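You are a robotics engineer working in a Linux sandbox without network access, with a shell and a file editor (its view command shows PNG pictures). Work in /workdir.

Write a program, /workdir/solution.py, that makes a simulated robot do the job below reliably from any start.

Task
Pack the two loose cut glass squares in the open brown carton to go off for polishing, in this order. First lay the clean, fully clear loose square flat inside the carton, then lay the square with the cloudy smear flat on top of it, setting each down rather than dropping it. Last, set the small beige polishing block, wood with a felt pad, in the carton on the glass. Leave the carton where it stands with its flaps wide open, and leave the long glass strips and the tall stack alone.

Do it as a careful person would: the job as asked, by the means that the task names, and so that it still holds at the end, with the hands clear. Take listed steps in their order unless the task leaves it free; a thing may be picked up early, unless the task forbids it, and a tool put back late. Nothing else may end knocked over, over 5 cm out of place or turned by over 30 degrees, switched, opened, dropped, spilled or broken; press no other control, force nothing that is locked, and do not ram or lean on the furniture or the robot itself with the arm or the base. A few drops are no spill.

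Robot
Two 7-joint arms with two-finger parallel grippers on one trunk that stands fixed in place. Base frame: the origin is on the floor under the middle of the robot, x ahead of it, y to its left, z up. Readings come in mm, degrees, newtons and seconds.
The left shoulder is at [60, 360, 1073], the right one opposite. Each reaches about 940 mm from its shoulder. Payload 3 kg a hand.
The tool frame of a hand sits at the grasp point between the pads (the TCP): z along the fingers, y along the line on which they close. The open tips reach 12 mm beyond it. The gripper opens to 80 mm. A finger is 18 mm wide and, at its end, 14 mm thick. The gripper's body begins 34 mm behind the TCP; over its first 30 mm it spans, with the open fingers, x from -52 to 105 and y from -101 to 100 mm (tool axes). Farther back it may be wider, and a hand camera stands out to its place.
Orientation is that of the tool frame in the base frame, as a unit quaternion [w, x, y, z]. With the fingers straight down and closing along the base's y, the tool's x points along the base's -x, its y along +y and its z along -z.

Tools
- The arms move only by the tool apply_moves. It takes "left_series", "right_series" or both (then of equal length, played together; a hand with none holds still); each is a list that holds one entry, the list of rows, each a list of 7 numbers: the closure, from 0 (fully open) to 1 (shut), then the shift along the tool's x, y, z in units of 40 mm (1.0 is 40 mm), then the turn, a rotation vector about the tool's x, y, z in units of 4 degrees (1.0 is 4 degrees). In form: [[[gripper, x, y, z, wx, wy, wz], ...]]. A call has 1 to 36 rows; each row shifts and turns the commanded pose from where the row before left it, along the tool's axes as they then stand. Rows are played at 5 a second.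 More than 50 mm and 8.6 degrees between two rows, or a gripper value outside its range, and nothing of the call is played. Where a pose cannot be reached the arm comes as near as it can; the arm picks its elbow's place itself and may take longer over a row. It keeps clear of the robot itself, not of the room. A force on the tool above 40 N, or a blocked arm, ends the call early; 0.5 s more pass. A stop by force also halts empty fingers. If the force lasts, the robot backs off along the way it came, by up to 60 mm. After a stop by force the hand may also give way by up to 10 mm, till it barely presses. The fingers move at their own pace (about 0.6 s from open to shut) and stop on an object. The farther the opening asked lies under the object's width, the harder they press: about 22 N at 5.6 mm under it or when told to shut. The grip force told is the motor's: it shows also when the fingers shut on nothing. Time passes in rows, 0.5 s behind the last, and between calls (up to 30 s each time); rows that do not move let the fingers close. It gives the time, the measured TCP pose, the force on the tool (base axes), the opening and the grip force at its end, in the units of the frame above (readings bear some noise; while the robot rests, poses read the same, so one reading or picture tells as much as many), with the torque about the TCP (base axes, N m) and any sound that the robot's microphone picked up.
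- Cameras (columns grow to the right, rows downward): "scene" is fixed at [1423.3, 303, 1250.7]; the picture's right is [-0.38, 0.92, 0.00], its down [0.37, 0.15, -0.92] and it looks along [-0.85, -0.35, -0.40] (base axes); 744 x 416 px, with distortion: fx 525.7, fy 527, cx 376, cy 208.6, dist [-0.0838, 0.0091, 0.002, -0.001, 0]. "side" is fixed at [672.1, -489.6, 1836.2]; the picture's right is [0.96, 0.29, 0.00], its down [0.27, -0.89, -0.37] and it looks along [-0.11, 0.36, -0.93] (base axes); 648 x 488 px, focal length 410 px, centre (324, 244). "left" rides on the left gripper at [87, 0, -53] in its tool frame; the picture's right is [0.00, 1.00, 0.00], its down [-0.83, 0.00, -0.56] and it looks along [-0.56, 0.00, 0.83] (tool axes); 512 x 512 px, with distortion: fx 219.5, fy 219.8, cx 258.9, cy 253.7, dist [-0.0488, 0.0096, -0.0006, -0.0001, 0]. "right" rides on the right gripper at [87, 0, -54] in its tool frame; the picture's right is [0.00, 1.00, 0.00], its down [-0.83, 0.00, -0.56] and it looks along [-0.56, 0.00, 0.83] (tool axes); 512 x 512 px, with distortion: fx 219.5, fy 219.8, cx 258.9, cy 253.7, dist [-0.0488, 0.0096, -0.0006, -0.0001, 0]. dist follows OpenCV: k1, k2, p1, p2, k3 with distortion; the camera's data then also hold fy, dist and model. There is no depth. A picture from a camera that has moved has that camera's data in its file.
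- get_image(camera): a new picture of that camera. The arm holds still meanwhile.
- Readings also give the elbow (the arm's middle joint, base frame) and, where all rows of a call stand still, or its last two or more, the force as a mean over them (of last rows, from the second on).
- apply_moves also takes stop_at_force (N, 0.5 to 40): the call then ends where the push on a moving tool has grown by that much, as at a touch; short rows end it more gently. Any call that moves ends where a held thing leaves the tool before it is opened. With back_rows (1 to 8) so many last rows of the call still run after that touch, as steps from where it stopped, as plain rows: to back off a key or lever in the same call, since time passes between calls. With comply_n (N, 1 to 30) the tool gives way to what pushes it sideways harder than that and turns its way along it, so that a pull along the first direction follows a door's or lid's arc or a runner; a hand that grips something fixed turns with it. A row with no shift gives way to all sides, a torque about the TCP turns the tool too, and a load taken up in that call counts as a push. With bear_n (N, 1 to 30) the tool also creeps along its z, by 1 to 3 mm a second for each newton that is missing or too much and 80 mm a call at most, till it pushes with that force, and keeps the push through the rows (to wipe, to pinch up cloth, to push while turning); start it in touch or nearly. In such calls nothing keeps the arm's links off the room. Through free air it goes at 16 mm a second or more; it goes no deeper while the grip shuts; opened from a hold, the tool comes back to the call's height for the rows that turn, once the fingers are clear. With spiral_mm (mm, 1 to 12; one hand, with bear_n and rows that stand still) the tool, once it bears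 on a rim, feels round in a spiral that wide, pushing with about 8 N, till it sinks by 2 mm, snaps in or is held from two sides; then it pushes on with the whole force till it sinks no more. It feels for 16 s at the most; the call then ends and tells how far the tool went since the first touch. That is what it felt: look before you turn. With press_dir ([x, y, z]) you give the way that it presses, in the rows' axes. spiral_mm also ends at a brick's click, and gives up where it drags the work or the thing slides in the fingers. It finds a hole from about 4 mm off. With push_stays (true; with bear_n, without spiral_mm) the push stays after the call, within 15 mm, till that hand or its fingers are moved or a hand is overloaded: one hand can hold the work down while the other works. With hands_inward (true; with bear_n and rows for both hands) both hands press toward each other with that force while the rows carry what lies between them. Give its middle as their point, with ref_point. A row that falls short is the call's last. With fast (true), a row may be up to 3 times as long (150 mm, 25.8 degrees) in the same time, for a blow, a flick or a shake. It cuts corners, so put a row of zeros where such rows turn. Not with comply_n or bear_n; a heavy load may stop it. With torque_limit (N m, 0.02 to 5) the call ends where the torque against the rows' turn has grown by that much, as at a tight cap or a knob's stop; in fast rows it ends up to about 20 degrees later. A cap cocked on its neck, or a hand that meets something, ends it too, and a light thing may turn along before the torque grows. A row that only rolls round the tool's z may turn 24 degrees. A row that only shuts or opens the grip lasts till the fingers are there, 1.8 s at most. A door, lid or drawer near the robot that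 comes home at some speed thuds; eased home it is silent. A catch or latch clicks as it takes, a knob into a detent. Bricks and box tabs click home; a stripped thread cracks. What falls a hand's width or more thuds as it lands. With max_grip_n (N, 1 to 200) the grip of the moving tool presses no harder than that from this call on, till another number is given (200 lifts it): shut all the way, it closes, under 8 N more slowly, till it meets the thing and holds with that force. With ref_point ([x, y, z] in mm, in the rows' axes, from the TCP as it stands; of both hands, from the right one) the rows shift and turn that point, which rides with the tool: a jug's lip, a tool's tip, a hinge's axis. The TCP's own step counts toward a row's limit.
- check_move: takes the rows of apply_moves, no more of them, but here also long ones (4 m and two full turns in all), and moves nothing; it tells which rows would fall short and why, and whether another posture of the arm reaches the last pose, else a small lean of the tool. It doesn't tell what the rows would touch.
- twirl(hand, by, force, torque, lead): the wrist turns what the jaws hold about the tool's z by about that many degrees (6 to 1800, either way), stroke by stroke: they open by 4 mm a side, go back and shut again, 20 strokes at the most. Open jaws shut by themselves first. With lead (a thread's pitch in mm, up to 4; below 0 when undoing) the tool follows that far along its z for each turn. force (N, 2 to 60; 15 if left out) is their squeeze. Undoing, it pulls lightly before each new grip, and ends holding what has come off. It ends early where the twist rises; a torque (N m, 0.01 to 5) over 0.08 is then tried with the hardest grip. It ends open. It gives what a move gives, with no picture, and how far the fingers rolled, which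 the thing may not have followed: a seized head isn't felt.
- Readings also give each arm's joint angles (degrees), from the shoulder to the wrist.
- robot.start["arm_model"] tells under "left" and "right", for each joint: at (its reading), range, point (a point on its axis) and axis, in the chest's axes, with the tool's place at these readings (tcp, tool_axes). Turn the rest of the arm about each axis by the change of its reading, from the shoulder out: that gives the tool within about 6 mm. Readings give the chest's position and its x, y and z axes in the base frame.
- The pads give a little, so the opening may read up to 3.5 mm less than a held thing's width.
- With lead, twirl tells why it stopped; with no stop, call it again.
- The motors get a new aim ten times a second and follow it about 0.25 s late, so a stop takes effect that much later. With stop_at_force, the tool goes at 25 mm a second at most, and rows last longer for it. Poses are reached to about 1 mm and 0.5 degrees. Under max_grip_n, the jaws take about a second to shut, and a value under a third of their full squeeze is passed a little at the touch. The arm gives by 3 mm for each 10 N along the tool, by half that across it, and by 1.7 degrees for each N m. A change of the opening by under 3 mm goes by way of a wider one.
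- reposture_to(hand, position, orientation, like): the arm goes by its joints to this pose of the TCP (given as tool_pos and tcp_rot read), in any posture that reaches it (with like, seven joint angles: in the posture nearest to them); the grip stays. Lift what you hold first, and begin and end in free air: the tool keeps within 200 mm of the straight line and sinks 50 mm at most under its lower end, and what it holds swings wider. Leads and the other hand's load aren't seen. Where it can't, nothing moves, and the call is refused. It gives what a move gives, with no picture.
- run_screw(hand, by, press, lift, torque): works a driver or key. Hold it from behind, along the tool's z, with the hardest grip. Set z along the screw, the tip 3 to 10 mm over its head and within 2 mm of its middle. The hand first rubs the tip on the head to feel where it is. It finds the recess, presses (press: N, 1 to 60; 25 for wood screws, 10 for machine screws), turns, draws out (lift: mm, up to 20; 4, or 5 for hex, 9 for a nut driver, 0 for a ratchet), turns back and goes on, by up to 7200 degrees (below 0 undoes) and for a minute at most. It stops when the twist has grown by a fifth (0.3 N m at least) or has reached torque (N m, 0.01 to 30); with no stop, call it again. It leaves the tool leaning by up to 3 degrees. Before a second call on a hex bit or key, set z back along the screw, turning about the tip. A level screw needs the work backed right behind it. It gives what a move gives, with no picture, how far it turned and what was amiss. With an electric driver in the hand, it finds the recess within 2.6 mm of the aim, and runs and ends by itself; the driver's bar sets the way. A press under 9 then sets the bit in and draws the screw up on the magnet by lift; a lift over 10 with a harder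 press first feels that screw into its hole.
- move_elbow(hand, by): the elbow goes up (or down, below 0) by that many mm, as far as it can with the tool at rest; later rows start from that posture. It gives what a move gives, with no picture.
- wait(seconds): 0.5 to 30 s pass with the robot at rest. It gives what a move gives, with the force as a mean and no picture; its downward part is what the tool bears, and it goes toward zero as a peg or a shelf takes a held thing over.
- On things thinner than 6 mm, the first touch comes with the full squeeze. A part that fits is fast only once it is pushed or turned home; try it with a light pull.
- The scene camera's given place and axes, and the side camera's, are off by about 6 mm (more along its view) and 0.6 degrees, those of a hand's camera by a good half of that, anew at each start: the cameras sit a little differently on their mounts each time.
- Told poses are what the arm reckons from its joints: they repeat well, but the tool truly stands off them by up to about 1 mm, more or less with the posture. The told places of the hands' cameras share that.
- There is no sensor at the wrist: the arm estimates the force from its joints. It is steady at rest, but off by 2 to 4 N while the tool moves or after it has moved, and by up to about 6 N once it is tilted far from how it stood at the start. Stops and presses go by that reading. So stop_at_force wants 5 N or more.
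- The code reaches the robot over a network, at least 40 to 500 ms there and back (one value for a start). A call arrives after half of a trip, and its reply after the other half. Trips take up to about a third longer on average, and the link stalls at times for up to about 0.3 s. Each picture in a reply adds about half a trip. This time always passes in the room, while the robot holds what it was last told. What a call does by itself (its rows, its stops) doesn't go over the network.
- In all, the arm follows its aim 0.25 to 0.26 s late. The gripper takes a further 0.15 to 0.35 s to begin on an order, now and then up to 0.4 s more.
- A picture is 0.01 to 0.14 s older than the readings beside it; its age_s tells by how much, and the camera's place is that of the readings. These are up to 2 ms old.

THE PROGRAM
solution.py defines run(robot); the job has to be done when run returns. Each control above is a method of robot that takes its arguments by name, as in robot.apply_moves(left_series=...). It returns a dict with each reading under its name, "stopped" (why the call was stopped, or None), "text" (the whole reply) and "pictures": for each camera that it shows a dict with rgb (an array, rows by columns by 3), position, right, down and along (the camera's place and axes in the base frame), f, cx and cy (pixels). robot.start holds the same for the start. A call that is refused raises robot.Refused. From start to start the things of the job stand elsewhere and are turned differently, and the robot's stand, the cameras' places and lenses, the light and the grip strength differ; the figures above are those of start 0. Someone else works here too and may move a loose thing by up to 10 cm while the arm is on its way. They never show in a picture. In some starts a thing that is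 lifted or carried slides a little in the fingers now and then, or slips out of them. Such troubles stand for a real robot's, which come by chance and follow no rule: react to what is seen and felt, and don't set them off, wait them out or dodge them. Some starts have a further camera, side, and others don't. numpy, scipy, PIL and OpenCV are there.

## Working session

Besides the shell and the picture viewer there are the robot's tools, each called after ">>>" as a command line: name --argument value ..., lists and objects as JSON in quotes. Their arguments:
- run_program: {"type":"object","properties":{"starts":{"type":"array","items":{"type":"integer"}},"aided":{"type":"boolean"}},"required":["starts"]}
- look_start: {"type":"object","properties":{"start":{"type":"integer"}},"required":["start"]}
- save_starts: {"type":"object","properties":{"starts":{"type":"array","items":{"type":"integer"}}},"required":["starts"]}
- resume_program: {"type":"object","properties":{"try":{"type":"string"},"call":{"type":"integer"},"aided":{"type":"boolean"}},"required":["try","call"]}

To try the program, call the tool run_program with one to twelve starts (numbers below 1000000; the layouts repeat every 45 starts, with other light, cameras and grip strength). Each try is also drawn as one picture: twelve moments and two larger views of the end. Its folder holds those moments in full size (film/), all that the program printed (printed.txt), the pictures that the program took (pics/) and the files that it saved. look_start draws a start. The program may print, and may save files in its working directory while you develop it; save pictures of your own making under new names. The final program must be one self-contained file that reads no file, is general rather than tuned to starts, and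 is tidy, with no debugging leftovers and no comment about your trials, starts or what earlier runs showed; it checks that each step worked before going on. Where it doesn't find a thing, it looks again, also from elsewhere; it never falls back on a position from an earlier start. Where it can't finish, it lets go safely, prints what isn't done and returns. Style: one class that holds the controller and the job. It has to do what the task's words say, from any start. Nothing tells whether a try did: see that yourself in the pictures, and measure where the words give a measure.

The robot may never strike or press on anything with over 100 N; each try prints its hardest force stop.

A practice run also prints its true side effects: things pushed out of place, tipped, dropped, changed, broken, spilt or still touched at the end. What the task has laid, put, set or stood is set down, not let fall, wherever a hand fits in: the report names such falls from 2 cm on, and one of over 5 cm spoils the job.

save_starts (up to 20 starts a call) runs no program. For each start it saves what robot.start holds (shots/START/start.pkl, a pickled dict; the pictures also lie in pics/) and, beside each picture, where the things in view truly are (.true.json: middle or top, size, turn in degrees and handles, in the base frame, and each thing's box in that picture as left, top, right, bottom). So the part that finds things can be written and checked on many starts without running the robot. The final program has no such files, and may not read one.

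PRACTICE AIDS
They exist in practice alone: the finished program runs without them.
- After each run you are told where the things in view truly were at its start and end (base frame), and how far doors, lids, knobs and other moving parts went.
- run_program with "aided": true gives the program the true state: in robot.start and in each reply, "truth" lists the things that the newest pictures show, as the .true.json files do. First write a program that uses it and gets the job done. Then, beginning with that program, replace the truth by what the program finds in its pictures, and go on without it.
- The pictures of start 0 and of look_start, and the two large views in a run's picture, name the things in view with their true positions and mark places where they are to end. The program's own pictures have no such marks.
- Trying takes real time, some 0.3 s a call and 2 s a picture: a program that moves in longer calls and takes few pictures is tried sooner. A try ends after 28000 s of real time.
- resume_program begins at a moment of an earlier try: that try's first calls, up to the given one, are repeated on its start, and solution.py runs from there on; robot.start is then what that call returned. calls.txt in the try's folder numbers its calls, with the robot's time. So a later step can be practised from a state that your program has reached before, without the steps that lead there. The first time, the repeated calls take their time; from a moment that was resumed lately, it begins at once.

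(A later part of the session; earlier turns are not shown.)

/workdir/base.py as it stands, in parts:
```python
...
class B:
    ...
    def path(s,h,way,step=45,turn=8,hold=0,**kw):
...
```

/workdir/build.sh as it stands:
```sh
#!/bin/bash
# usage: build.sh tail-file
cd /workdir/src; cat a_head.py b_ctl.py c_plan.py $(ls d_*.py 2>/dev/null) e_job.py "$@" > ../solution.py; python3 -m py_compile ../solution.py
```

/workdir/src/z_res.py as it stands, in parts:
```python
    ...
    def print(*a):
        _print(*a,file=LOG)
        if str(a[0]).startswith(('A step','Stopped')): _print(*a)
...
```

View /workdir/slips_view.png

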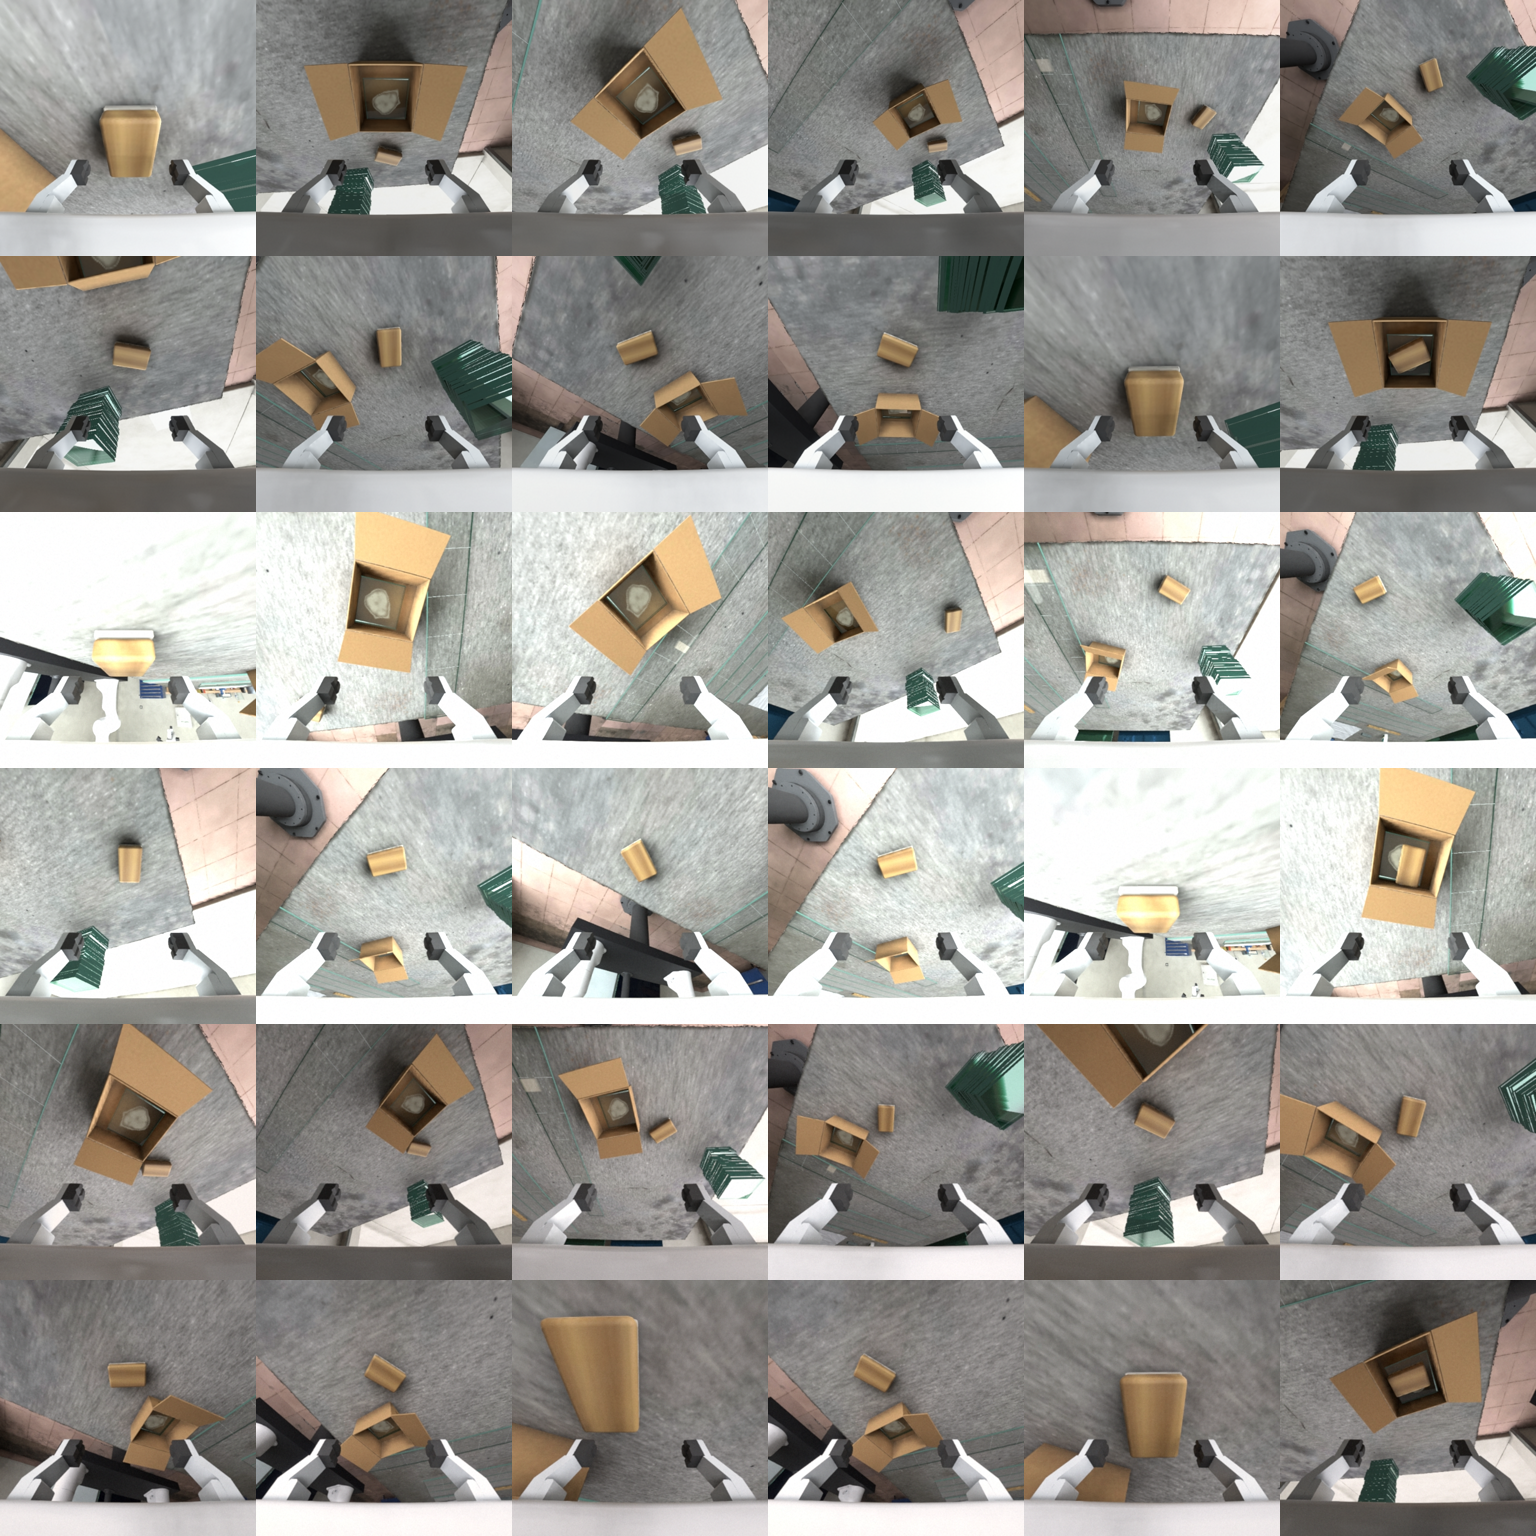

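>>> run_program --starts '[153,190,191,192,193,194,195,196,197,198,199,210]'

```text
start 153: the program ran to its end; ended at 340 s after 127 calls; force stops 0; side effects: none; picture: runs/066_start153/film.png
truly, at the start (base frame, mm): single glass square middle [669.0, -101.0, 802.0], turned 73.0 degrees; small carton top [717.0, 269.0, 804.0], turned -98.0 degrees; smeared glass square middle [638.0, -283.0, 802.0], turned 136.0 degrees; felt polishing block middle [775.0, 504.0, 815.0], turned -76.0 degrees; carton front flap middle [622.0, 282.0, 886.0], turned to 150.0 degrees (shut 0.0, open 150.0); carton back flap middle [812.0, 256.0, 886.0], turned to 150.0 degrees (shut 0.0, open 150.0); small carton middle [717.0, 269.0, 835.0], turned -98.0 degrees; first square of the single glass strip middle [553.0, 53.0, 802.0], turned -91.0 degrees; second square of the single glass strip middle [661.0, 51.0, 802.0], turned -91.0 degrees; third square of the single glass strip middle [770.0, 49.0, 802.0], turned -91.0 degrees; first square of the left glass strip middle [806.0, -288.0, 802.0], turned -90.0 degrees
truly, at the end (base frame, mm): single glass square middle [721.0, 285.0, 806.0], turned 172.0 degrees; small carton top [717.0, 270.0, 804.0], turned -98.0 degrees; smeared glass square middle [719.0, 286.0, 811.0], turned -98.0 degrees; felt polishing block middle [720.0, 277.0, 829.0], turned -34.0 degrees; carton front flap middle [622.0, 283.0, 886.0], turned to 150.0 degrees (shut 0.0, open 150.0); first square of the single glass strip middle [553.0, 53.0, 802.0], turned -91.0 degrees; small carton middle [717.0, 270.0, 835.0], turned -98.0 degrees; second square of the single glass strip middle [661.0, 51.0, 802.0], turned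 -91.0 degrees; carton back flap middle [813.0, 257.0, 886.0], turned to 150.0 degrees (shut 0.0, open 150.0); first square of the right glass strip middle [807.0, -508.0, 802.0], turned -90.0 degrees; third square of the single glass strip middle [770.0, 49.0, 802.0], turned -91.0 degrees; first square of the middle glass strip middle [806.0, -398.0, 802.0], turned -90.0 degrees
truly, parts that move: carton front flap turns from 0 (shut) to 150 (open) degrees: 150 at the start, 150 to 150 on the way, 150 at the end; carton back flap turns from 0 (shut) to 150 (open) degrees: 150 at the start, 150 to 150 on the way, 150 at the end

start 190: the program ran to its end; ended at 302 s after 120 calls; force stops 0; side effects: none; picture: runs/066_start190/film.png
truly, at the start (base frame, mm): single glass square middle [557.0, -218.0, 802.0], turned -111.0 degrees; small carton top [608.0, 188.0, 804.0], turned -102.0 degrees; smeared glass square middle [624.0, -438.0, 802.0], turned 111.0 degrees; felt polishing block middle [701.0, 362.0, 815.0], turned -103.0 degrees; carton front flap middle [514.0, 207.0, 886.0], turned to 150.0 degrees (shut 0.0, open 150.0); carton back flap middle [702.0, 169.0, 886.0], turned to 150.0 degrees (shut 0.0, open 150.0); small carton middle [608.0, 188.0, 835.0], turned -102.0 degrees; second square of the single glass strip middle [611.0, -49.0, 802.0], turned -91.0 degrees; first square of the single glass strip middle [502.0, -47.0, 802.0], turned -91.0 degrees; third square of the single glass strip middle [720.0, -51.0, 802.0], turned -91.0 degrees; first square of the left glass strip middle [756.0, -388.0, 802.0], turned -90.0 degrees; fourth square of the single glass strip middle [829.0, -52.0, 802.0], turned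 -91.0 degrees; second square of the left glass strip middle [865.0, -388.0, 802.0], turned -90.0 degrees; first square of the middle glass strip middle [756.0, -498.0, 802.0], turned -90.0 degrees
truly, at the end (base frame, mm): single glass square middle [611.0, 205.0, 806.0], turned -12.0 degrees; small carton top [609.0, 190.0, 804.0], turned -102.0 degrees; smeared glass square middle [611.0, 206.0, 811.0], turned 169.0 degrees; felt polishing block middle [617.0, 195.0, 829.0], turned 168.0 degrees; carton front flap middle [514.0, 209.0, 886.0], turned to 150.0 degrees (shut 0.0, open 150.0); small carton middle [609.0, 190.0, 835.0], turned -102.0 degrees; carton back flap middle [703.0, 171.0, 886.0], turned to 150.0 degrees (shut 0.0, open 150.0); first square of the middle glass strip middle [756.0, -498.0, 802.0], turned -90.0 degrees; first square of the single glass strip middle [502.0, -47.0, 802.0], turned -91.0 degrees; first square of the right glass strip middle [757.0, -608.0, 802.0], turned -90.0 degrees; second square of the single glass strip middle [611.0, -49.0, 802.0], turned -91.0 degrees; first square of the left glass strip middle [756.0, -388.0, 802.0], turned -90.0 degrees; third square of the single glass strip middle [720.0, -51.0, 802.0], turned -91.0 degrees
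truly, parts that move: carton front flap turns from 0 (shut) to 150 (open) degrees: 150 at the start, 150 to 150 on the way, 150 at the end; carton back flap turns from 0 (shut) to 150 (open) degrees: 150 at the start, 150 to 150 on the way, 150 at the end

start 191: the program ran to its end; ended at 290 s after 121 calls; force stops 0; side effects: none; picture: runs/066_start191/film.png
truly, at the start (base frame, mm): single glass square middle [761.0, -111.0, 802.0], turned 14.0 degrees; small carton top [931.0, 441.0, 804.0], turned 136.0 degrees; smeared glass square middle [631.0, -364.0, 802.0], turned -79.0 degrees; felt polishing block middle [716.0, 541.0, 815.0], turned 12.0 degrees; first square of the left glass strip middle [806.0, -288.0, 802.0], turned -90.0 degrees; second square of the single glass strip middle [661.0, 51.0, 802.0], turned -91.0 degrees; third square of the single glass strip middle [770.0, 49.0, 802.0], turned -91.0 degrees; first square of the single glass strip middle [553.0, 53.0, 802.0], turned -91.0 degrees; first square of the middle glass strip middle [806.0, -398.0, 802.0], turned -90.0 degrees; second square of the left glass strip middle [915.0, -288.0, 802.0], turned -90.0 degrees; fourth square of the single glass strip middle [879.0, 48.0, 802.0], turned -91.0 degrees; second square of the middle glass strip middle [915.0, -397.0, 802.0], turned -90.0 degrees
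truly, at the end (base frame, mm): single glass square middle [945.0, 430.0, 806.0], turned -43.0 degrees; small carton top [932.0, 439.0, 804.0], turned 137.0 degrees; smeared glass square middle [942.0, 427.0, 811.0], turned -133.0 degrees; felt polishing block middle [921.0, 446.0, 829.0], turned -157.0 degrees; first square of the single glass strip middle [553.0, 53.0, 802.0], turned -91.0 degrees; second square of the single glass strip middle [661.0, 51.0, 802.0], turned -91.0 degrees; first square of the right glass strip middle [807.0, -508.0, 802.0], turned -90.0 degrees; third square of the single glass strip middle [770.0, 49.0, 802.0], turned -91.0 degrees; first square of the middle glass strip middle [806.0, -398.0, 802.0], turned -90.0 degrees; carton back flap middle [866.0, 368.0, 886.0], turned to 150.0 degrees (shut 0.0, open 150.0)
truly, parts that move: carton back flap turns from 0 (shut) to 150 (open) degrees: 150 at the start, 150 to 150 on the way, 150 at the end; carton front flap turns from 0 (shut) to 150 (open) degrees: 150 at the start, 150 to 150 on the way, 150 at the end

start 192: the program ran to its end; ended at 272 s after 110 calls; force stops 0; side effects: none; picture: runs/066_start192/film.png
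truly, at the start (base frame, mm): single glass square middle [635.0, -282.0, 802.0], turned 72.0 degrees; small carton top [857.0, 351.0, 804.0], turned 27.0 degrees; smeared glass square middle [677.0, -430.0, 802.0], turned 5.0 degrees; felt polishing block middle [677.0, 467.0, 815.0], turned 165.0 degrees; carton back flap middle [813.0, 436.0, 886.0], turned to 150.0 degrees (shut 0.0, open 150.0); first square of the single glass strip middle [602.0, 3.0, 802.0], turned -91.0 degrees; first square of the left glass strip middle [856.0, -338.0, 802.0], turned -90.0 degrees; small carton middle [857.0, 351.0, 835.0], turned 27.0 degrees; carton front flap middle [902.0, 265.0, 886.0], turned to 150.0 degrees (shut 0.0, open 150.0); first square of the middle glass strip middle [856.0, -448.0, 802.0], turned -90.0 degrees; second square of the single glass strip middle [711.0, 1.0, 802.0], turned -91.0 degrees
truly, at the end (base frame, mm): single glass square middle [874.0, 357.0, 806.0], turned 118.0 degrees; small carton top [859.0, 352.0, 804.0], turned 28.0 degrees; smeared glass square middle [872.0, 358.0, 811.0], turned 28.0 degrees; felt polishing block middle [856.0, 346.0, 829.0], turned 97.0 degrees; first square of the single glass strip middle [602.0, 3.0, 802.0], turned -91.0 degrees; second square of the single glass strip middle [711.0, 1.0, 802.0], turned -91.0 degrees; carton back flap middle [814.0, 437.0, 886.0], turned to 150.0 degrees (shut 0.0, open 150.0)
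truly, parts that move: carton back flap turns from 0 (shut) to 150 (open) degrees: 150 at the start, 150 to 150 on the way, 150 at the end; carton front flap turns from 0 (shut) to 150 (open) degrees: 150 at the start, 150 to 150 on the way, 150 at the end

start 193: the program ran to its end; ended at 273 s after 120 calls; force stops 0; side effects: none; picture: runs/066_start193/film.png
truly, at the start (base frame, mm): single glass square middle [570.0, -272.0, 802.0], turned 130.0 degrees; small carton top [741.0, 267.0, 804.0], turned -152.0 degrees; smeared glass square middle [593.0, -466.0, 802.0], turned 76.0 degrees; felt polishing block middle [617.0, 490.0, 815.0], turned 76.0 degrees; carton front flap middle [696.0, 352.0, 886.0], turned to 150.0 degrees (shut 0.0, open 150.0); carton back flap middle [786.0, 182.0, 886.0], turned to 150.0 degrees (shut 0.0, open 150.0); small carton middle [741.0, 267.0, 835.0], turned -152.0 degrees; first square of the single glass strip middle [552.0, 3.0, 802.0], turned -91.0 degrees; second square of the single glass strip middle [661.0, 1.0, 802.0], turned -91.0 degrees; first square of the left glass strip middle [806.0, -338.0, 802.0], turned -90.0 degrees; third square of the single glass strip middle [770.0, -1.0, 802.0], turned -91.0 degrees; first square of the middle glass strip middle [806.0, -448.0, 802.0], turned -90.0 degrees; second square of the left glass strip middle [915.0, -338.0, 802.0], turned -90.0 degrees
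truly, at the end (base frame, mm): single glass square middle [756.0, 272.0, 806.0], turned -152.0 degrees; small carton top [742.0, 267.0, 804.0], turned -152.0 degrees; smeared glass square middle [756.0, 274.0, 811.0], turned 118.0 degrees; felt polishing block middle [750.0, 269.0, 829.0], turned -63.0 degrees; carton front flap middle [697.0, 352.0, 886.0], turned to 150.0 degrees (shut 0.0, open 150.0); carton back flap middle [786.0, 182.0, 886.0], turned to 150.0 degrees (shut 0.0, open 150.0); first square of the single glass strip middle [552.0, 3.0, 802.0], turned -91.0 degrees; small carton middle [742.0, 267.0, 835.0], turned -152.0 degrees; second square of the single glass strip middle [661.0, 1.0, 802.0], turned -91.0 degrees; first square of the right glass strip middle [807.0, -558.0, 802.0], turned -90.0 degrees; first square of the middle glass strip middle [806.0, -448.0, 802.0], turned -90.0 degrees; third square of the single glass strip middle [770.0, -1.0, 802.0], turned -91.0 degrees
truly, parts that move: carton front flap turns from 0 (shut) to 150 (open) degrees: 150 at the start, 150 to 150 on the way, 150 at the end; carton back flap turns from 0 (shut) to 150 (open) degrees: 150 at the start, 150 to 150 on the way, 150 at the end

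start 194: the program ran to its end; ended at 877 s after 281 calls; force stops 0; side effects: none; picture: runs/066_start194/film.png
truly, at the start (base frame, mm): single glass square middle [730.0, -138.0, 802.0], turned -86.0 degrees; small carton top [966.0, 296.0, 804.0], turned -18.0 degrees; smeared glass square middle [675.0, -409.0, 802.0], turned -149.0 degrees; felt polishing block middle [885.0, 452.0, 815.0], turned 59.0 degrees; first square of the single glass strip middle [553.0, 53.0, 802.0], turned -91.0 degrees; second square of the single glass strip middle [661.0, 51.0, 802.0], turned -91.0 degrees; third square of the single glass strip middle [770.0, 49.0, 802.0], turned -91.0 degrees; carton front flap middle [937.0, 204.0, 886.0], turned to 150.0 degrees (shut 0.0, open 150.0); first square of the left glass strip middle [806.0, -288.0, 802.0], turned -90.0 degrees; first square of the middle glass strip middle [806.0, -398.0, 802.0], turned -90.0 degrees; fourth square of the single glass strip middle [879.0, 48.0, 802.0], turned -91.0 degrees; small carton middle [966.0, 296.0, 835.0], turned -18.0 degrees
truly, at the end (base frame, mm): single glass square middle [985.0, 287.0, 806.0], turned -107.0 degrees; small carton top [971.0, 294.0, 804.0], turned -17.0 degrees; smeared glass square middle [986.0, 291.0, 811.0], turned 163.0 degrees; felt polishing block middle [965.0, 312.0, 829.0], turned -179.0 degrees; first square of the single glass strip middle [553.0, 53.0, 802.0], turned -91.0 degrees; second square of the single glass strip middle [661.0, 51.0, 802.0], turned -91.0 degrees; first square of the right glass strip middle [807.0, -508.0, 802.0], turned -90.0 degrees; third square of the single glass strip middle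 [770.0, 49.0, 802.0], turned -91.0 degrees; first square of the middle glass strip middle [806.0, -398.0, 802.0], turned -90.0 degrees
truly, parts that move: carton front flap turns from 0 (shut) to 150 (open) degrees: 150 at the start, 150 to 150 on the way, 150 at the end; carton back flap turns from 0 (shut) to 150 (open) degrees: 150 at the start, 150 to 150 on the way, 150 at the end
A step failed: the left arm was stopped in row 14 (left hand): the held thing left the tool; the commanded pose is now the measured one.
A step failed: the left arm was stopped in row 18 (left hand): the held thing left the tool; the commanded pose is now the measured one.
A step failed: the left arm was stopped in row 8 (left hand): the held thing left the tool; the commanded pose is now the measured one.
A step failed: the left arm was stopped in row 22 (left hand): the held thing left the tool; the commanded pose is now the measured one.
A step failed: the left arm was stopped in row 28 (left hand): the held thing left the tool; the commanded pose is now the measured one.
A step failed: the left arm was stopped in row 11 (left hand): the held thing left the tool; the commanded pose is now the measured one.

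start 195: the program ran to its end; ended at 355 s after 137 calls; force stops 0; side effects: none; picture: runs/066_start195/film.png
truly, at the start (base frame, mm): single glass square middle [636.0, -118.0, 802.0], turned -93.0 degrees; small carton top [670.0, 242.0, 804.0], turned -101.0 degrees; smeared glass square middle [573.0, -465.0, 802.0], turned 47.0 degrees; felt polishing block middle [668.0, 555.0, 815.0], turned -102.0 degrees; carton front flap middle [575.0, 259.0, 886.0], turned to 150.0 degrees (shut 0.0, open 150.0); small carton middle [670.0, 242.0, 835.0], turned -101.0 degrees; carton back flap middle [765.0, 224.0, 886.0], turned to 150.0 degrees (shut 0.0, open 150.0); second square of the single glass strip middle [661.0, 1.0, 802.0], turned -91.0 degrees; first square of the single glass strip middle [552.0, 3.0, 802.0], turned -91.0 degrees; third square of the single glass strip middle [770.0, -1.0, 802.0], turned -91.0 degrees; first square of the left glass strip middle [806.0, -338.0, 802.0], turned -90.0 degrees; fourth square of the single glass strip middle [879.0, -2.0, 802.0], turned -91.0 degrees
truly, at the end (base frame, mm): single glass square middle [673.0, 259.0, 806.0], turned -10.0 degrees; small carton top [671.0, 244.0, 804.0], turned -100.0 degrees; smeared glass square middle [673.0, 259.0, 811.0], turned 170.0 degrees; felt polishing block middle [676.0, 251.0, 829.0], turned 171.0 degrees; carton front flap middle [576.0, 260.0, 886.0], turned to 150.0 degrees (shut 0.0, open 150.0); small carton middle [671.0, 244.0, 835.0], turned -100.0 degrees; carton back flap middle [766.0, 227.0, 886.0], turned to 150.0 degrees (shut 0.0, open 150.0); first square of the single glass strip middle [552.0, 3.0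, 802.0], turned -91.0 degrees; second square of the single glass strip middle [661.0, 1.0, 802.0], turned -91.0 degrees; first square of the right glass strip middle [807.0, -558.0, 802.0], turned -90.0 degrees; first square of the middle glass strip middle [806.0, -448.0, 802.0], turned -90.0 degrees; third square of the single glass strip middle [770.0, -1.0, 802.0], turned -91.0 degrees
truly, parts that move: carton front flap turns from 0 (shut) to 150 (open) degrees: 150 at the start, 150 to 150 on the way, 150 at the end; carton back flap turns from 0 (shut) to 150 (open) degrees: 150 at the start, 150 to 150 on the way, 150 at the end
A step failed: the left arm was stopped in row 7 (left hand): the held thing left the tool; the commanded pose is now the measured one.

start 196: the program ran to its end; ended at 364 s after 142 calls; force stops 0; side effects: none; picture: runs/066_start196/film.png
truly, at the start (base frame, mm): single glass square middle [693.0, -156.0, 802.0], turned 98.0 degrees; small carton top [817.0, 305.0, 804.0], turned -10.0 degrees; smeared glass square middle [519.0, -445.0, 802.0], turned -135.0 degrees; felt polishing block middle [615.0, 498.0, 815.0], turned 45.0 degrees; second square of the single glass strip middle [611.0, 1.0, 802.0], turned -91.0 degrees; first square of the left glass strip middle [756.0, -338.0, 802.0], turned -90.0 degrees; first square of the single glass strip middle [502.0, 3.0, 802.0], turned -91.0 degrees; third square of the single glass strip middle [720.0, -1.0, 802.0], turned -91.0 degrees; carton front flap middle [801.0, 210.0, 886.0], turned to 150.0 degrees (shut 0.0, open 150.0); carton back flap middle [833.0, 400.0, 886.0], turned to 150.0 degrees (shut 0.0, open 150.0); small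 carton middle [817.0, 305.0, 835.0], turned -10.0 degrees; first square of the middle glass strip middle [756.0, -448.0, 802.0], turned -90.0 degrees; second square of the left glass strip middle [865.0, -338.0, 802.0], turned -90.0 degrees; fourth square of the single glass strip middle [829.0, -2.0, 802.0], turned -91.0 degrees
truly, at the end (base frame, mm): single glass square middle [833.0, 302.0, 806.0], turned 80.0 degrees; small carton top [818.0, 305.0, 804.0], turned -10.0 degrees; smeared glass square middle [834.0, 301.0, 811.0], turned -100.0 degrees; felt polishing block middle [826.0, 300.0, 829.0], turned -101.0 degrees; first square of the single glass strip middle [502.0, 3.0, 802.0], turned -91.0 degrees; carton front flap middle [802.0, 210.0, 886.0], turned to 150.0 degrees (shut 0.0, open 150.0); second square of the single glass strip middle [611.0, 1.0, 802.0], turned -91.0 degrees; first square of the right glass strip middle [757.0, -558.0, 802.0], turned -90.0 degrees; first square of the middle glass strip middle [756.0, -448.0, 802.0], turned -90.0 degrees; third square of the single glass strip middle [720.0, -1.0, 802.0], turned -91.0 degrees; small carton middle [818.0, 305.0, 835.0], turned -10.0 degrees; first square of the left glass strip middle [756.0, -338.0, 802.0], turned -90.0 degrees; carton back flap middle [834.0, 400.0, 886.0], turned to 150.0 degrees (shut 0.0, open 150.0); first square of the short glass strip middle [774.0, -701.0, 802.0], turned -91.0 degrees
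truly, parts that move: carton front flap turns from 0 (shut) to 150 (open) degrees: 150 at the start, 150 to 150 on the way, 150 at the end; carton back flap turns from 0 (shut) to 150 (open) degrees: 150 at the start, 150 to 150 on the way, 150 at the end

start 197: the program ran to its end; ended at 332 s after 120 calls; force stops 0; side effects: none; picture: runs/066_start197/film.png
truly, at the start (base frame, mm): single glass square middle [727.0, -202.0, 802.0], turned 106.0 degrees; small carton top [855.0, 411.0, 804.0], turned -136.0 degrees; smeared glass square middle [643.0, -514.0, 802.0], turned -23.0 degrees; felt polishing block middle [628.0, 267.0, 815.0], turned 52.0 degrees; first square of the single glass strip middle [552.0, 3.0, 802.0], turned -91.0 degrees; second square of the single glass strip middle [661.0, 1.0, 802.0], turned -91.0 degrees; first square of the left glass strip middle [806.0, -338.0, 802.0], turned -90.0 degrees; third square of the single glass strip middle [770.0, -1.0, 802.0], turned -91.0 degrees
truly, at the end (base frame, mm): single glass square middle [867.0, 422.0, 806.0], turned 134.0 degrees; small carton top [856.0, 412.0, 804.0], turned -136.0 degrees; smeared glass square middle [868.0, 423.0, 811.0], turned 44.0 degrees; felt polishing block middle [849.0, 408.0, 829.0], turned -71.0 degrees; first square of the single glass strip middle [552.0, 3.0, 802.0], turned -91.0 degrees; second square of the single glass strip middle [661.0, 1.0, 802.0], turned -91.0 degrees; first square of the right glass strip middle [807.0, -558.0, 802.0], turned -90.0 degrees; first square of the middle glass strip middle [806.0, -448.0, 802.0], turned -90.0 degrees; carton front flap middle [789.0, 481.0, 886.0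], turned to 150.0 degrees (shut 0.0, open 150.0); third square of the single glass strip middle [770.0, -1.0, 802.0], turned -91.0 degrees
truly, parts that move: carton back flap turns from 0 (shut) to 150 (open) degrees: 150 at the start, 150 to 150 on the way, 150 at the end; carton front flap turns from 0 (shut) to 150 (open) degrees: 150 at the start, 150 to 150 on the way, 150 at the end

start 198: the program ran to its end; ended at 444 s after 166 calls; force stops 0; side effects: none; picture: runs/066_start198/film.png
truly, at the start (base frame, mm): single glass square middle [669.0, -101.0, 802.0], turned 73.0 degrees; small carton top [717.0, 269.0, 804.0], turned -98.0 degrees; smeared glass square middle [638.0, -283.0, 802.0], turned 136.0 degrees; felt polishing block middle [775.0, 504.0, 815.0], turned -76.0 degrees; carton front flap middle [622.0, 282.0, 886.0], turned to 150.0 degrees (shut 0.0, open 150.0); first square of the single glass strip middle [553.0, 53.0, 802.0], turned -91.0 degrees; second square of the single glass strip middle [661.0, 51.0, 802.0], turned -91.0 degrees; small carton middle [717.0, 269.0, 835.0], turned -98.0 degrees; carton back flap middle [812.0, 256.0, 886.0], turned to 150.0 degrees (shut 0.0, open 150.0); first square of the left glass strip middle [806.0, -288.0, 802.0], turned -90.0 degrees; third square of the single glass strip middle [770.0, 49.0, 802.0], turned -91.0 degrees
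truly, at the end (base frame, mm): single glass square middle [721.0, 287.0, 806.0], turned 172.0 degrees; small carton top [718.0, 271.0, 804.0], turned -98.0 degrees; smeared glass square middle [720.0, 287.0, 811.0], turned -98.0 degrees; felt polishing block middle [726.0, 276.0, 829.0], turned -6.0 degrees; carton front flap middle [622.0, 284.0, 886.0], turned to 150.0 degrees (shut 0.0, open 150.0); first square of the single glass strip middle [553.0, 53.0, 802.0], turned -91.0 degrees; small carton middle [718.0, 271.0, 835.0], turned -98.0 degrees; second square of the single glass strip middle [661.0, 51.0, 802.0], turned -91.0 degrees; carton back flap middle [813.0, 258.0, 886.0], turned to 150.0 degrees (shut 0.0, open 150.0); first square of the right glass strip middle [807.0, -508.0, 802.0], turned -90.0 degrees; third square of the single glass strip middle [770.0, 49.0, 802.0], turned -91.0 degrees; first square of the middle glass strip middle [806.0, -398.0, 802.0], turned -90.0 degrees
truly, parts that move: carton front flap turns from 0 (shut) to 150 (open) degrees: 150 at the start, 150 to 150 on the way, 150 at the end; carton back flap turns from 0 (shut) to 150 (open) degrees: 150 at the start, 150 to 150 on the way, 150 at the end
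A step failed: the left arm was stopped in row 11 (left hand): the held thing left the tool; the commanded pose is now the measured one.

start 199: the program ran to its end; ended at 334 s after 136 calls; force stops 0; side effects: none; picture: runs/066_start199/film.png
truly, at the start (base frame, mm): single glass square middle [547.0, -351.0, 802.0], turned 176.0 degrees; small carton top [812.0, 297.0, 804.0], turned -176.0 degrees; smeared glass square middle [523.0, -535.0, 802.0], turned 47.0 degrees; felt polishing block middle [691.0, 448.0, 815.0], turned 120.0 degrees; carton back flap middle [819.0, 201.0, 886.0], turned to 150.0 degrees (shut 0.0, open 150.0); carton front flap middle [805.0, 393.0, 886.0], turned to 150.0 degrees (shut 0.0, open 150.0); small carton middle [812.0, 297.0, 835.0], turned -176.0 degrees; second square of the single glass strip middle [611.0, -49.0, 802.0], turned -91.0 degrees; first square of the left glass strip middle [756.0, -388.0, 802.0], turned -90.0 degrees; first square of the single glass strip middle [502.0, -47.0, 802.0], turned -91.0 degrees; third square of the single glass strip middle [720.0, -51.0, 802.0], turned -91.0 degrees; first square of the middle glass strip middle [756.0, -498.0, 802.0], turned -90.0 degrees; fourth square of the single glass strip middle [829.0, -52.0, 802.0], turned -91.0 degrees
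truly, at the end (base frame, mm): single glass square middle [829.0, 296.0, 806.0], turned -176.0 degrees; small carton top [813.0, 297.0, 804.0], turned -176.0 degrees; smeared glass square middle [829.0, 296.0, 811.0], turned 94.0 degrees; felt polishing block middle [823.0, 293.0, 829.0], turned 70.0 degrees; carton back flap middle [820.0, 201.0, 886.0], turned to 150.0 degrees (shut 0.0, open 150.0); first square of the middle glass strip middle [756.0, -498.0, 802.0], turned -90.0 degrees; first square of the single glass strip middle [502.0, -47.0, 802.0], turned -91.0 degrees; first square of the right glass strip middle [757.0, -608.0, 802.0], turned -90.0 degrees; second square of the single glass strip middle [611.0, -49.0, 802.0], turned -91.0 degrees; first square of the left glass strip middle [756.0, -388.0, 802.0], turned -90.0 degrees; carton front flap middle [806.0, 393.0, 886.0], turned to 150.0 degrees (shut 0.0, open 150.0); small carton middle [813.0, 297.0, 835.0], turned -176.0 degrees; third square of the single glass strip middle [720.0, -51.0, 802.0], turned -91.0 degrees
truly, parts that move: carton back flap turns from 0 (shut) to 150 (open) degrees: 150 at the start, 150 to 150 on the way, 150 at the end; carton front flap turns from 0 (shut) to 150 (open) degrees: 150 at the start, 150 to 150 on the way, 150 at the end

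start 210: the program ran to its end; ended at 411 s after 161 calls; force stops 0; side effects: none; picture: runs/066_start210/film.png
truly, at the start (base frame, mm): single glass square middle [625.0, -215.0, 802.0], turned 132.0 degrees; small carton top [949.0, 108.0, 804.0], turned 32.0 degrees; smeared glass square middle [610.0, -465.0, 802.0], turned 62.0 degrees; felt polishing block middle [865.0, 409.0, 815.0], turned -40.0 degrees; first square of the single glass strip middle [552.0, -47.0, 802.0], turned -91.0 degrees; second square of the single glass strip middle [661.0, -49.0, 802.0], turned -91.0 degrees; carton back flap middle [898.0, 189.0, 886.0], turned to 150.0 degrees (shut 0.0, open 150.0); first square of the left glass strip middle [806.0, -388.0, 802.0], turned -90.0 degrees; third square of the single glass strip middle [770.0, -51.0, 802.0], turned -91.0 degrees
truly, at the end (base frame, mm): single glass square middle [963.0, 117.0, 806.0], turned 120.0 degrees; small carton top [950.0, 109.0, 804.0], turned 32.0 degrees; smeared glass square middle [963.0, 115.0, 811.0], turned 121.0 degrees; felt polishing block middle [939.0, 110.0, 829.0], turned -9.0 degrees; first square of the single glass strip middle [552.0, -47.0, 802.0], turned -91.0 degrees; second square of the single glass strip middle [661.0, -49.0, 802.0], turned -91.0 degrees; first square of the middle glass strip middle [806.0, -498.0, 802.0], turned -90.0 degrees; first square of the right glass strip middle [807.0, -608.0, 802.0], turned -90.0 degrees; first square of the left glass strip middle [806.0, -388.0, 802.0], turned -90.0 degrees
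truly, parts that move: carton back flap turns from 0 (shut) to 150 (open) degrees: 150 at the start, 150 to 150 on the way, 150 at the end; carton front flap turns from 0 (shut) to 150 (open) degrees: 150 at the start, 150 to 150 on the way, 150 at the end
A step failed: the left arm was stopped in row 12 (left hand): the held thing left the tool; the commanded pose is now the measured one.
```

View /workdir/runs/066_start194/film.png

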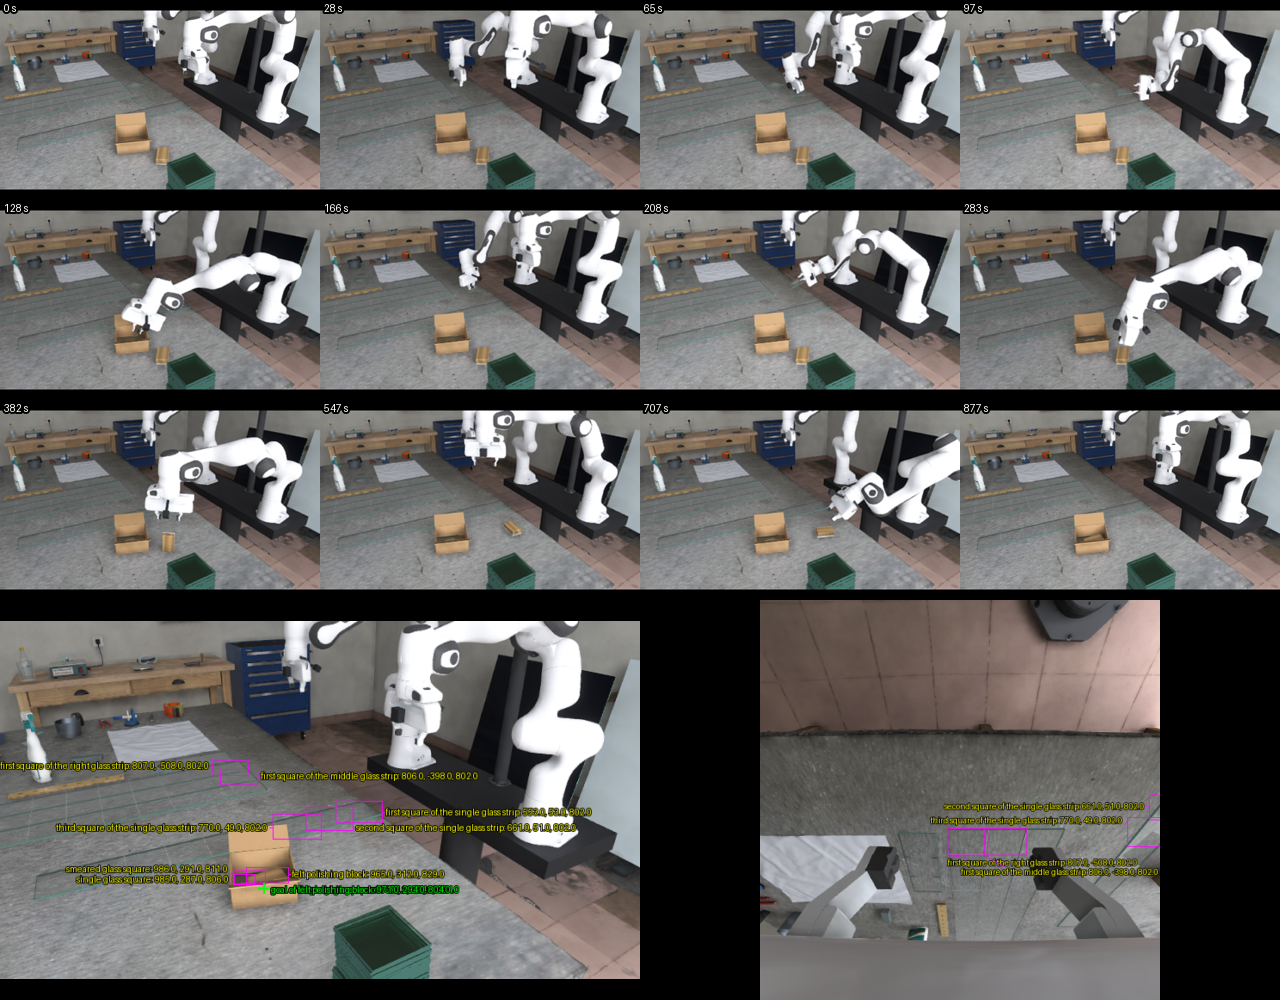

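```bash
cd /workdir && awk '{printf "%s:%s:%s ", $1,$2,substr($4,1,3)}' runs/066_start194/calls.txt; echo; python3 - <<'EOF'
from PIL import Image, ImageDraw
import glob,os
fs=sorted(glob.glob('/workdir/runs/066_start194/pics/*_left.png'))
print(len(fs))
fs=fs[-70:]
W=Image.new('RGB',(150*10,150*7))
for i,f in enumerate(fs):
    im=Image.open(f).convert('RGB').resize((150,150)); ImageDraw.Draw(im).text((2,2),os.path.basename(f)[:3],fill=(255,0,0)); W.paste(im,(150*(i%10),150*(i//10)))
W.save('/workdir/slips_view.png')
EOF
```

```text
1:2.5:app 2:2.8:get 3:5.6:app 4:5.9:get 5:8.6:app 6:8.9:get 7:11.6:app 8:11.9:get 9:14.7:app 10:14.9:get 11:17.7:app 12:17.9:get 13:28.0:app 14:28.3:get 15:31.7:app 16:32.0:get 17:37.3:app 18:37.6:get 19:45.9:app 20:48.7:app 21:49.0:get 22:52.8:app 23:54.1:app 24:56.8:app 25:57.1:get 26:65.2:app 27:66.6:app 28:68.2:app 29:70.7:app 30:71.0:get 31:74.1:app 32:75.5:app 33:78.0:app 34:78.3:get 35:82.3:app 36:83.9:app 37:86.5:app 38:86.8:get 39:90.8:app 40:94.6:rep 41:96.8:app 42:99.5:app 43:101.7:app 44:103.1:app 45:104.9:app 46:105.2:get 47:112.3:app 48:112.5:get 49:114.5:app 50:117.3:app 51:117.6:get 52:119.7:app 53:122.6:app 54:124.2:app 55:128.4:app 56:130.6:app 57:132.2:app 58:134.4:app 59:136.0:app 60:139.9:app 61:140.2:get 62:147.3:app 63:150.1:app 64:150.4:get 65:153.9:app 66:155.3:app 67:158.0:app 68:158.3:get 69:166.4:app 70:167.8:app 71:169.4:app 72:173.3:app 73:173.6:get 74:176.8:app 75:178.3:app 76:181.0:app 77:181.2:get 78:185.2:app 79:186.8:app 80:189.3:app 81:189.6:get 82:193.1:app 83:197.2:rep 84:199.5:app 85:202.3:app 86:204.3:app 87:205.8:app 88:207.5:app 89:207.8:get 90:216.1:app 91:216.4:get 92:218.3:app 93:221.8:app 94:222.1:get 95:224.3:app 96:226.9:app 97:228.7:app 98:232.7:app 99:234.9:app 100:236.4:app 101:238.6:app 102:240.2:app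 103:244.1:app 104:244.4:get 105:249.0:app 106:249.3:get 107:282.7:app 108:284.1:app 109:286.7:app 110:287.0:get 111:290.4:app 112:291.9:app 113:295.6:app 114:295.9:get 115:316.7:app 116:318.3:app 117:318.6:get 118:320.7:app 119:322.9:app 120:326.5:app 121:328.1:app 122:331.0:app 123:331.3:get 124:334.2:app 125:334.4:get 126:340.9:app 127:341.2:get 128:344.0:app 129:344.3:get 130:347.1:app 131:347.3:get 132:351.9:app 133:352.2:get 134:356.7:app 135:357.0:get 136:361.5:app 137:361.8:get 138:382.3:app 139:383.9:app 140:384.1:get 141:386.3:app 142:388.3:app 143:392.7:app 144:394.3:app 145:398.6:app 146:398.9:get 147:401.7:app 148:402.0:get 149:408.5:app 150:408.7:get 151:411.5:app 152:411.8:get 153:414.5:app 154:414.8:get 155:419.3:app 156:419.6:get 157:424.1:app 158:424.4:get 159:428.9:app 160:429.2:get 161:451.1:app 162:452.7:app 163:453.0:get 164:455.1:app 165:457.1:app 166:459.4:app 167:461.0:app 168:465.5:app 169:465.9:get 170:468.6:app 171:468.9:get 172:475.3:app 173:475.6:get 174:478.4:app 175:478.7:get 176:481.4:app 177:481.7:get 178:486.3:app 179:486.5:get 180:491.1:app 181:491.4:get 182:495.9:app 183:496.2:get 184:520.1:app 185:521.7:app 186:522.0:get 187:524.2:app 188:526.1:app 189:531.2:app 190:532.8:app 191:537.7:app 192:538.0:get 193:540.8:app 194:541.1:get 195:547.5:app 196:547.9:get 197:550.6:app 198:550.9:get 199:553.6:app 200:553.9:get 201:558.4:app 202:558.8:get 203:563.3:app 204:563.6:get 205:568.1:app 206:568.4:get 207:588.5:app 208:588.8:get 209:608.0:app 210:609.6:app 211:609.9:get 212:612.0:app 213:614.0:app 214:620.4:app 215:622.0:app 216:627.6:app 217:627.9:get 218:630.8:app 219:631.1:get 220:637.5:app 221:637.8:get 222:640.6:app 223:640.8:get 224:643.6:app 225:643.9:get 226:648.4:app 227:648.7:get 228:653.2:app 229:653.5:get 230:658.0:app 231:658.3:get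 232:680.8:app 233:681.1:get 234:707.2:app 235:708.9:app 236:709.1:get 237:711.3:app 238:713.8:app 239:716.7:app 240:718.3:app 241:721.0:app 242:721.3:get 243:724.2:app 244:724.5:get 245:730.9:app 246:731.2:get 247:733.9:app 248:734.2:get 249:737.0:app 250:737.2:get 251:741.8:app 252:742.1:get 253:746.6:app 254:746.9:get 255:751.5:app 256:751.8:get 257:773.9:app 258:774.3:get 259:807.4:app 260:808.8:app 261:811.3:app 262:811.6:get 263:813.8:app 264:815.4:app 265:820.4:app 266:820.6:get 267:841.0:app 268:842.6:app 269:842.9:get 270:845.1:app 271:847.3:app 272:855.1:app 273:859.1:app 274:861.1:app 275:862.9:app 276:865.5:app 277:867.1:app 278:869.1:app 279:869.4:get 280:875.2:app 281:876.8:app 
77
```

View /workdir/slips_view.png

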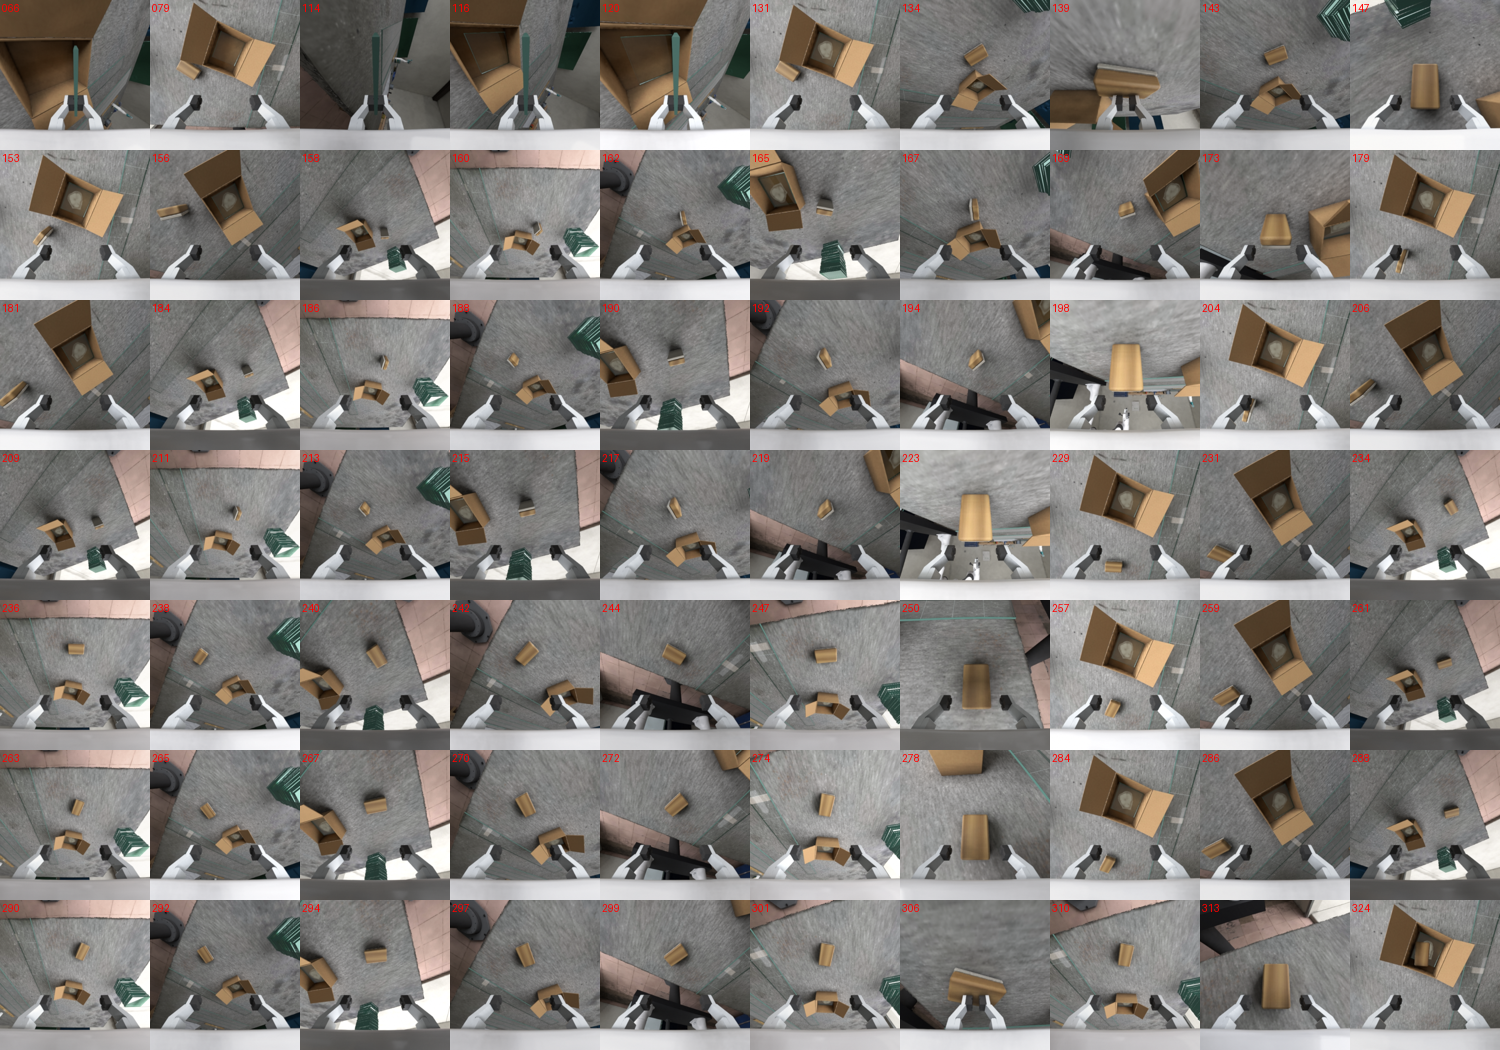

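```bash
cd /workdir && cat > src/z_peek.py <<'EOF'

def run(robot):
    s=robot.start
    np.set_printoptions(precision=1, suppress=True)
    print([l for l in s['text'].split('\n') if l.startswith('left') and any(k in l for k in ('opening','gripper_force','contact','tool_pos'))])
    r=robot.get_image(camera='left')
    w,x,y,z=s['left_tcp_rot']; R=Rotation.from_quat([x,y,z,w]).as_matrix(); p=np.array(s['left_tool_pos'])
    for t in r.get('truth',[]):
        if 'block' in t['name']: print('block',t['centre'],t['tilt'],t['foot_top_z'],'in tool frame',(np.array(t['centre'])-p)@R,'tool z',R[:,2].round(2).tolist())
EOF
./build.sh z_peek.py
```

```text
(no output)
```

>>> resume_program --try "066_start194" --call 119 --aided true

```text
start 194: the program ran to its end; ended at 323 s after 1 calls; force stops 0; side effects: wiper pad is still touched; picture: runs/067_start194/film.png
truly, at the start (base frame, mm): single glass square middle [730.0, -138.0, 802.0], turned -86.0 degrees; small carton top [966.0, 296.0, 804.0], turned -18.0 degrees; smeared glass square middle [675.0, -409.0, 802.0], turned -149.0 degrees; felt polishing block middle [885.0, 452.0, 815.0], turned 59.0 degrees; first square of the single glass strip middle [553.0, 53.0, 802.0], turned -91.0 degrees; second square of the single glass strip middle [661.0, 51.0, 802.0], turned -91.0 degrees; third square of the single glass strip middle [770.0, 49.0, 802.0], turned -91.0 degrees; carton front flap middle [937.0, 204.0, 886.0], turned to 150.0 degrees (shut 0.0, open 150.0); first square of the left glass strip middle [806.0, -288.0, 802.0], turned -90.0 degrees; first square of the middle glass strip middle [806.0, -398.0, 802.0], turned -90.0 degrees; fourth square of the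 single glass strip middle [879.0, 48.0, 802.0], turned -91.0 degrees; small carton middle [966.0, 296.0, 835.0], turned -18.0 degrees
truly, at the end (base frame, mm): single glass square middle [985.0, 287.0, 806.0], turned -107.0 degrees; small carton top [971.0, 294.0, 804.0], turned -17.0 degrees; smeared glass square middle [986.0, 291.0, 811.0], turned 163.0 degrees; felt polishing block middle [837.0, 466.0, 815.0], turned 59.0 degrees; carton back flap middle [999.0, 386.0, 886.0], turned to 150.0 degrees (shut 0.0, open 150.0); small carton middle [971.0, 294.0, 835.0], turned -17.0 degrees; carton front flap middle [943.0, 202.0, 886.0], turned to 150.0 degrees (shut 0.0, open 150.0); stacked glass square middle [917.0, 715.0, 826.0], turned -88.0 degrees; stacked glass square middle [917.0, 716.0, 822.0], turned -88.0 degrees; stacked glass square middle [917.0, 716.0, 836.0], turned -87.0 degrees; stacked glass square middle [918.0, 716.0, 841.0], turned -89.0 degrees; stacked glass square middle [919.0, 716.0, 812.0], turned -88.0 degrees; stacked glass square middle [919.0, 716.0, 817.0], turned -87.0 degrees; stacked glass square middle [918.0, 716.0, 802.0], turned -88.0 degrees; stacked glass square middle [918.0, 717.0, 807.0], turned -88.0 degrees; stacked glass square middle [917.0, 717.0, 831.0], turned -89.0 degrees
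truly, parts that move: carton front flap turns from 0 (shut) to 150 (open) degrees: 150 at the start, 150 to 150 on the way, 150 at the end; carton back flap turns from 0 (shut) to 150 (open) degrees: 150 at the start, 150 to 150 on the way, 150 at the end
['left_tool_pos: [821.0, 437.9, 822.1]', 'left_contact_force: [0.0, -0.5, 1.3]', 'left_opening: 54.7', 'left_gripper_force: 23.6']
block [837.0, 466.0, 815.0] 0 [800.0, 830.0] in tool frame [15.3 -0.9 29.3] tool z [0.4, 0.66, -0.64]
```

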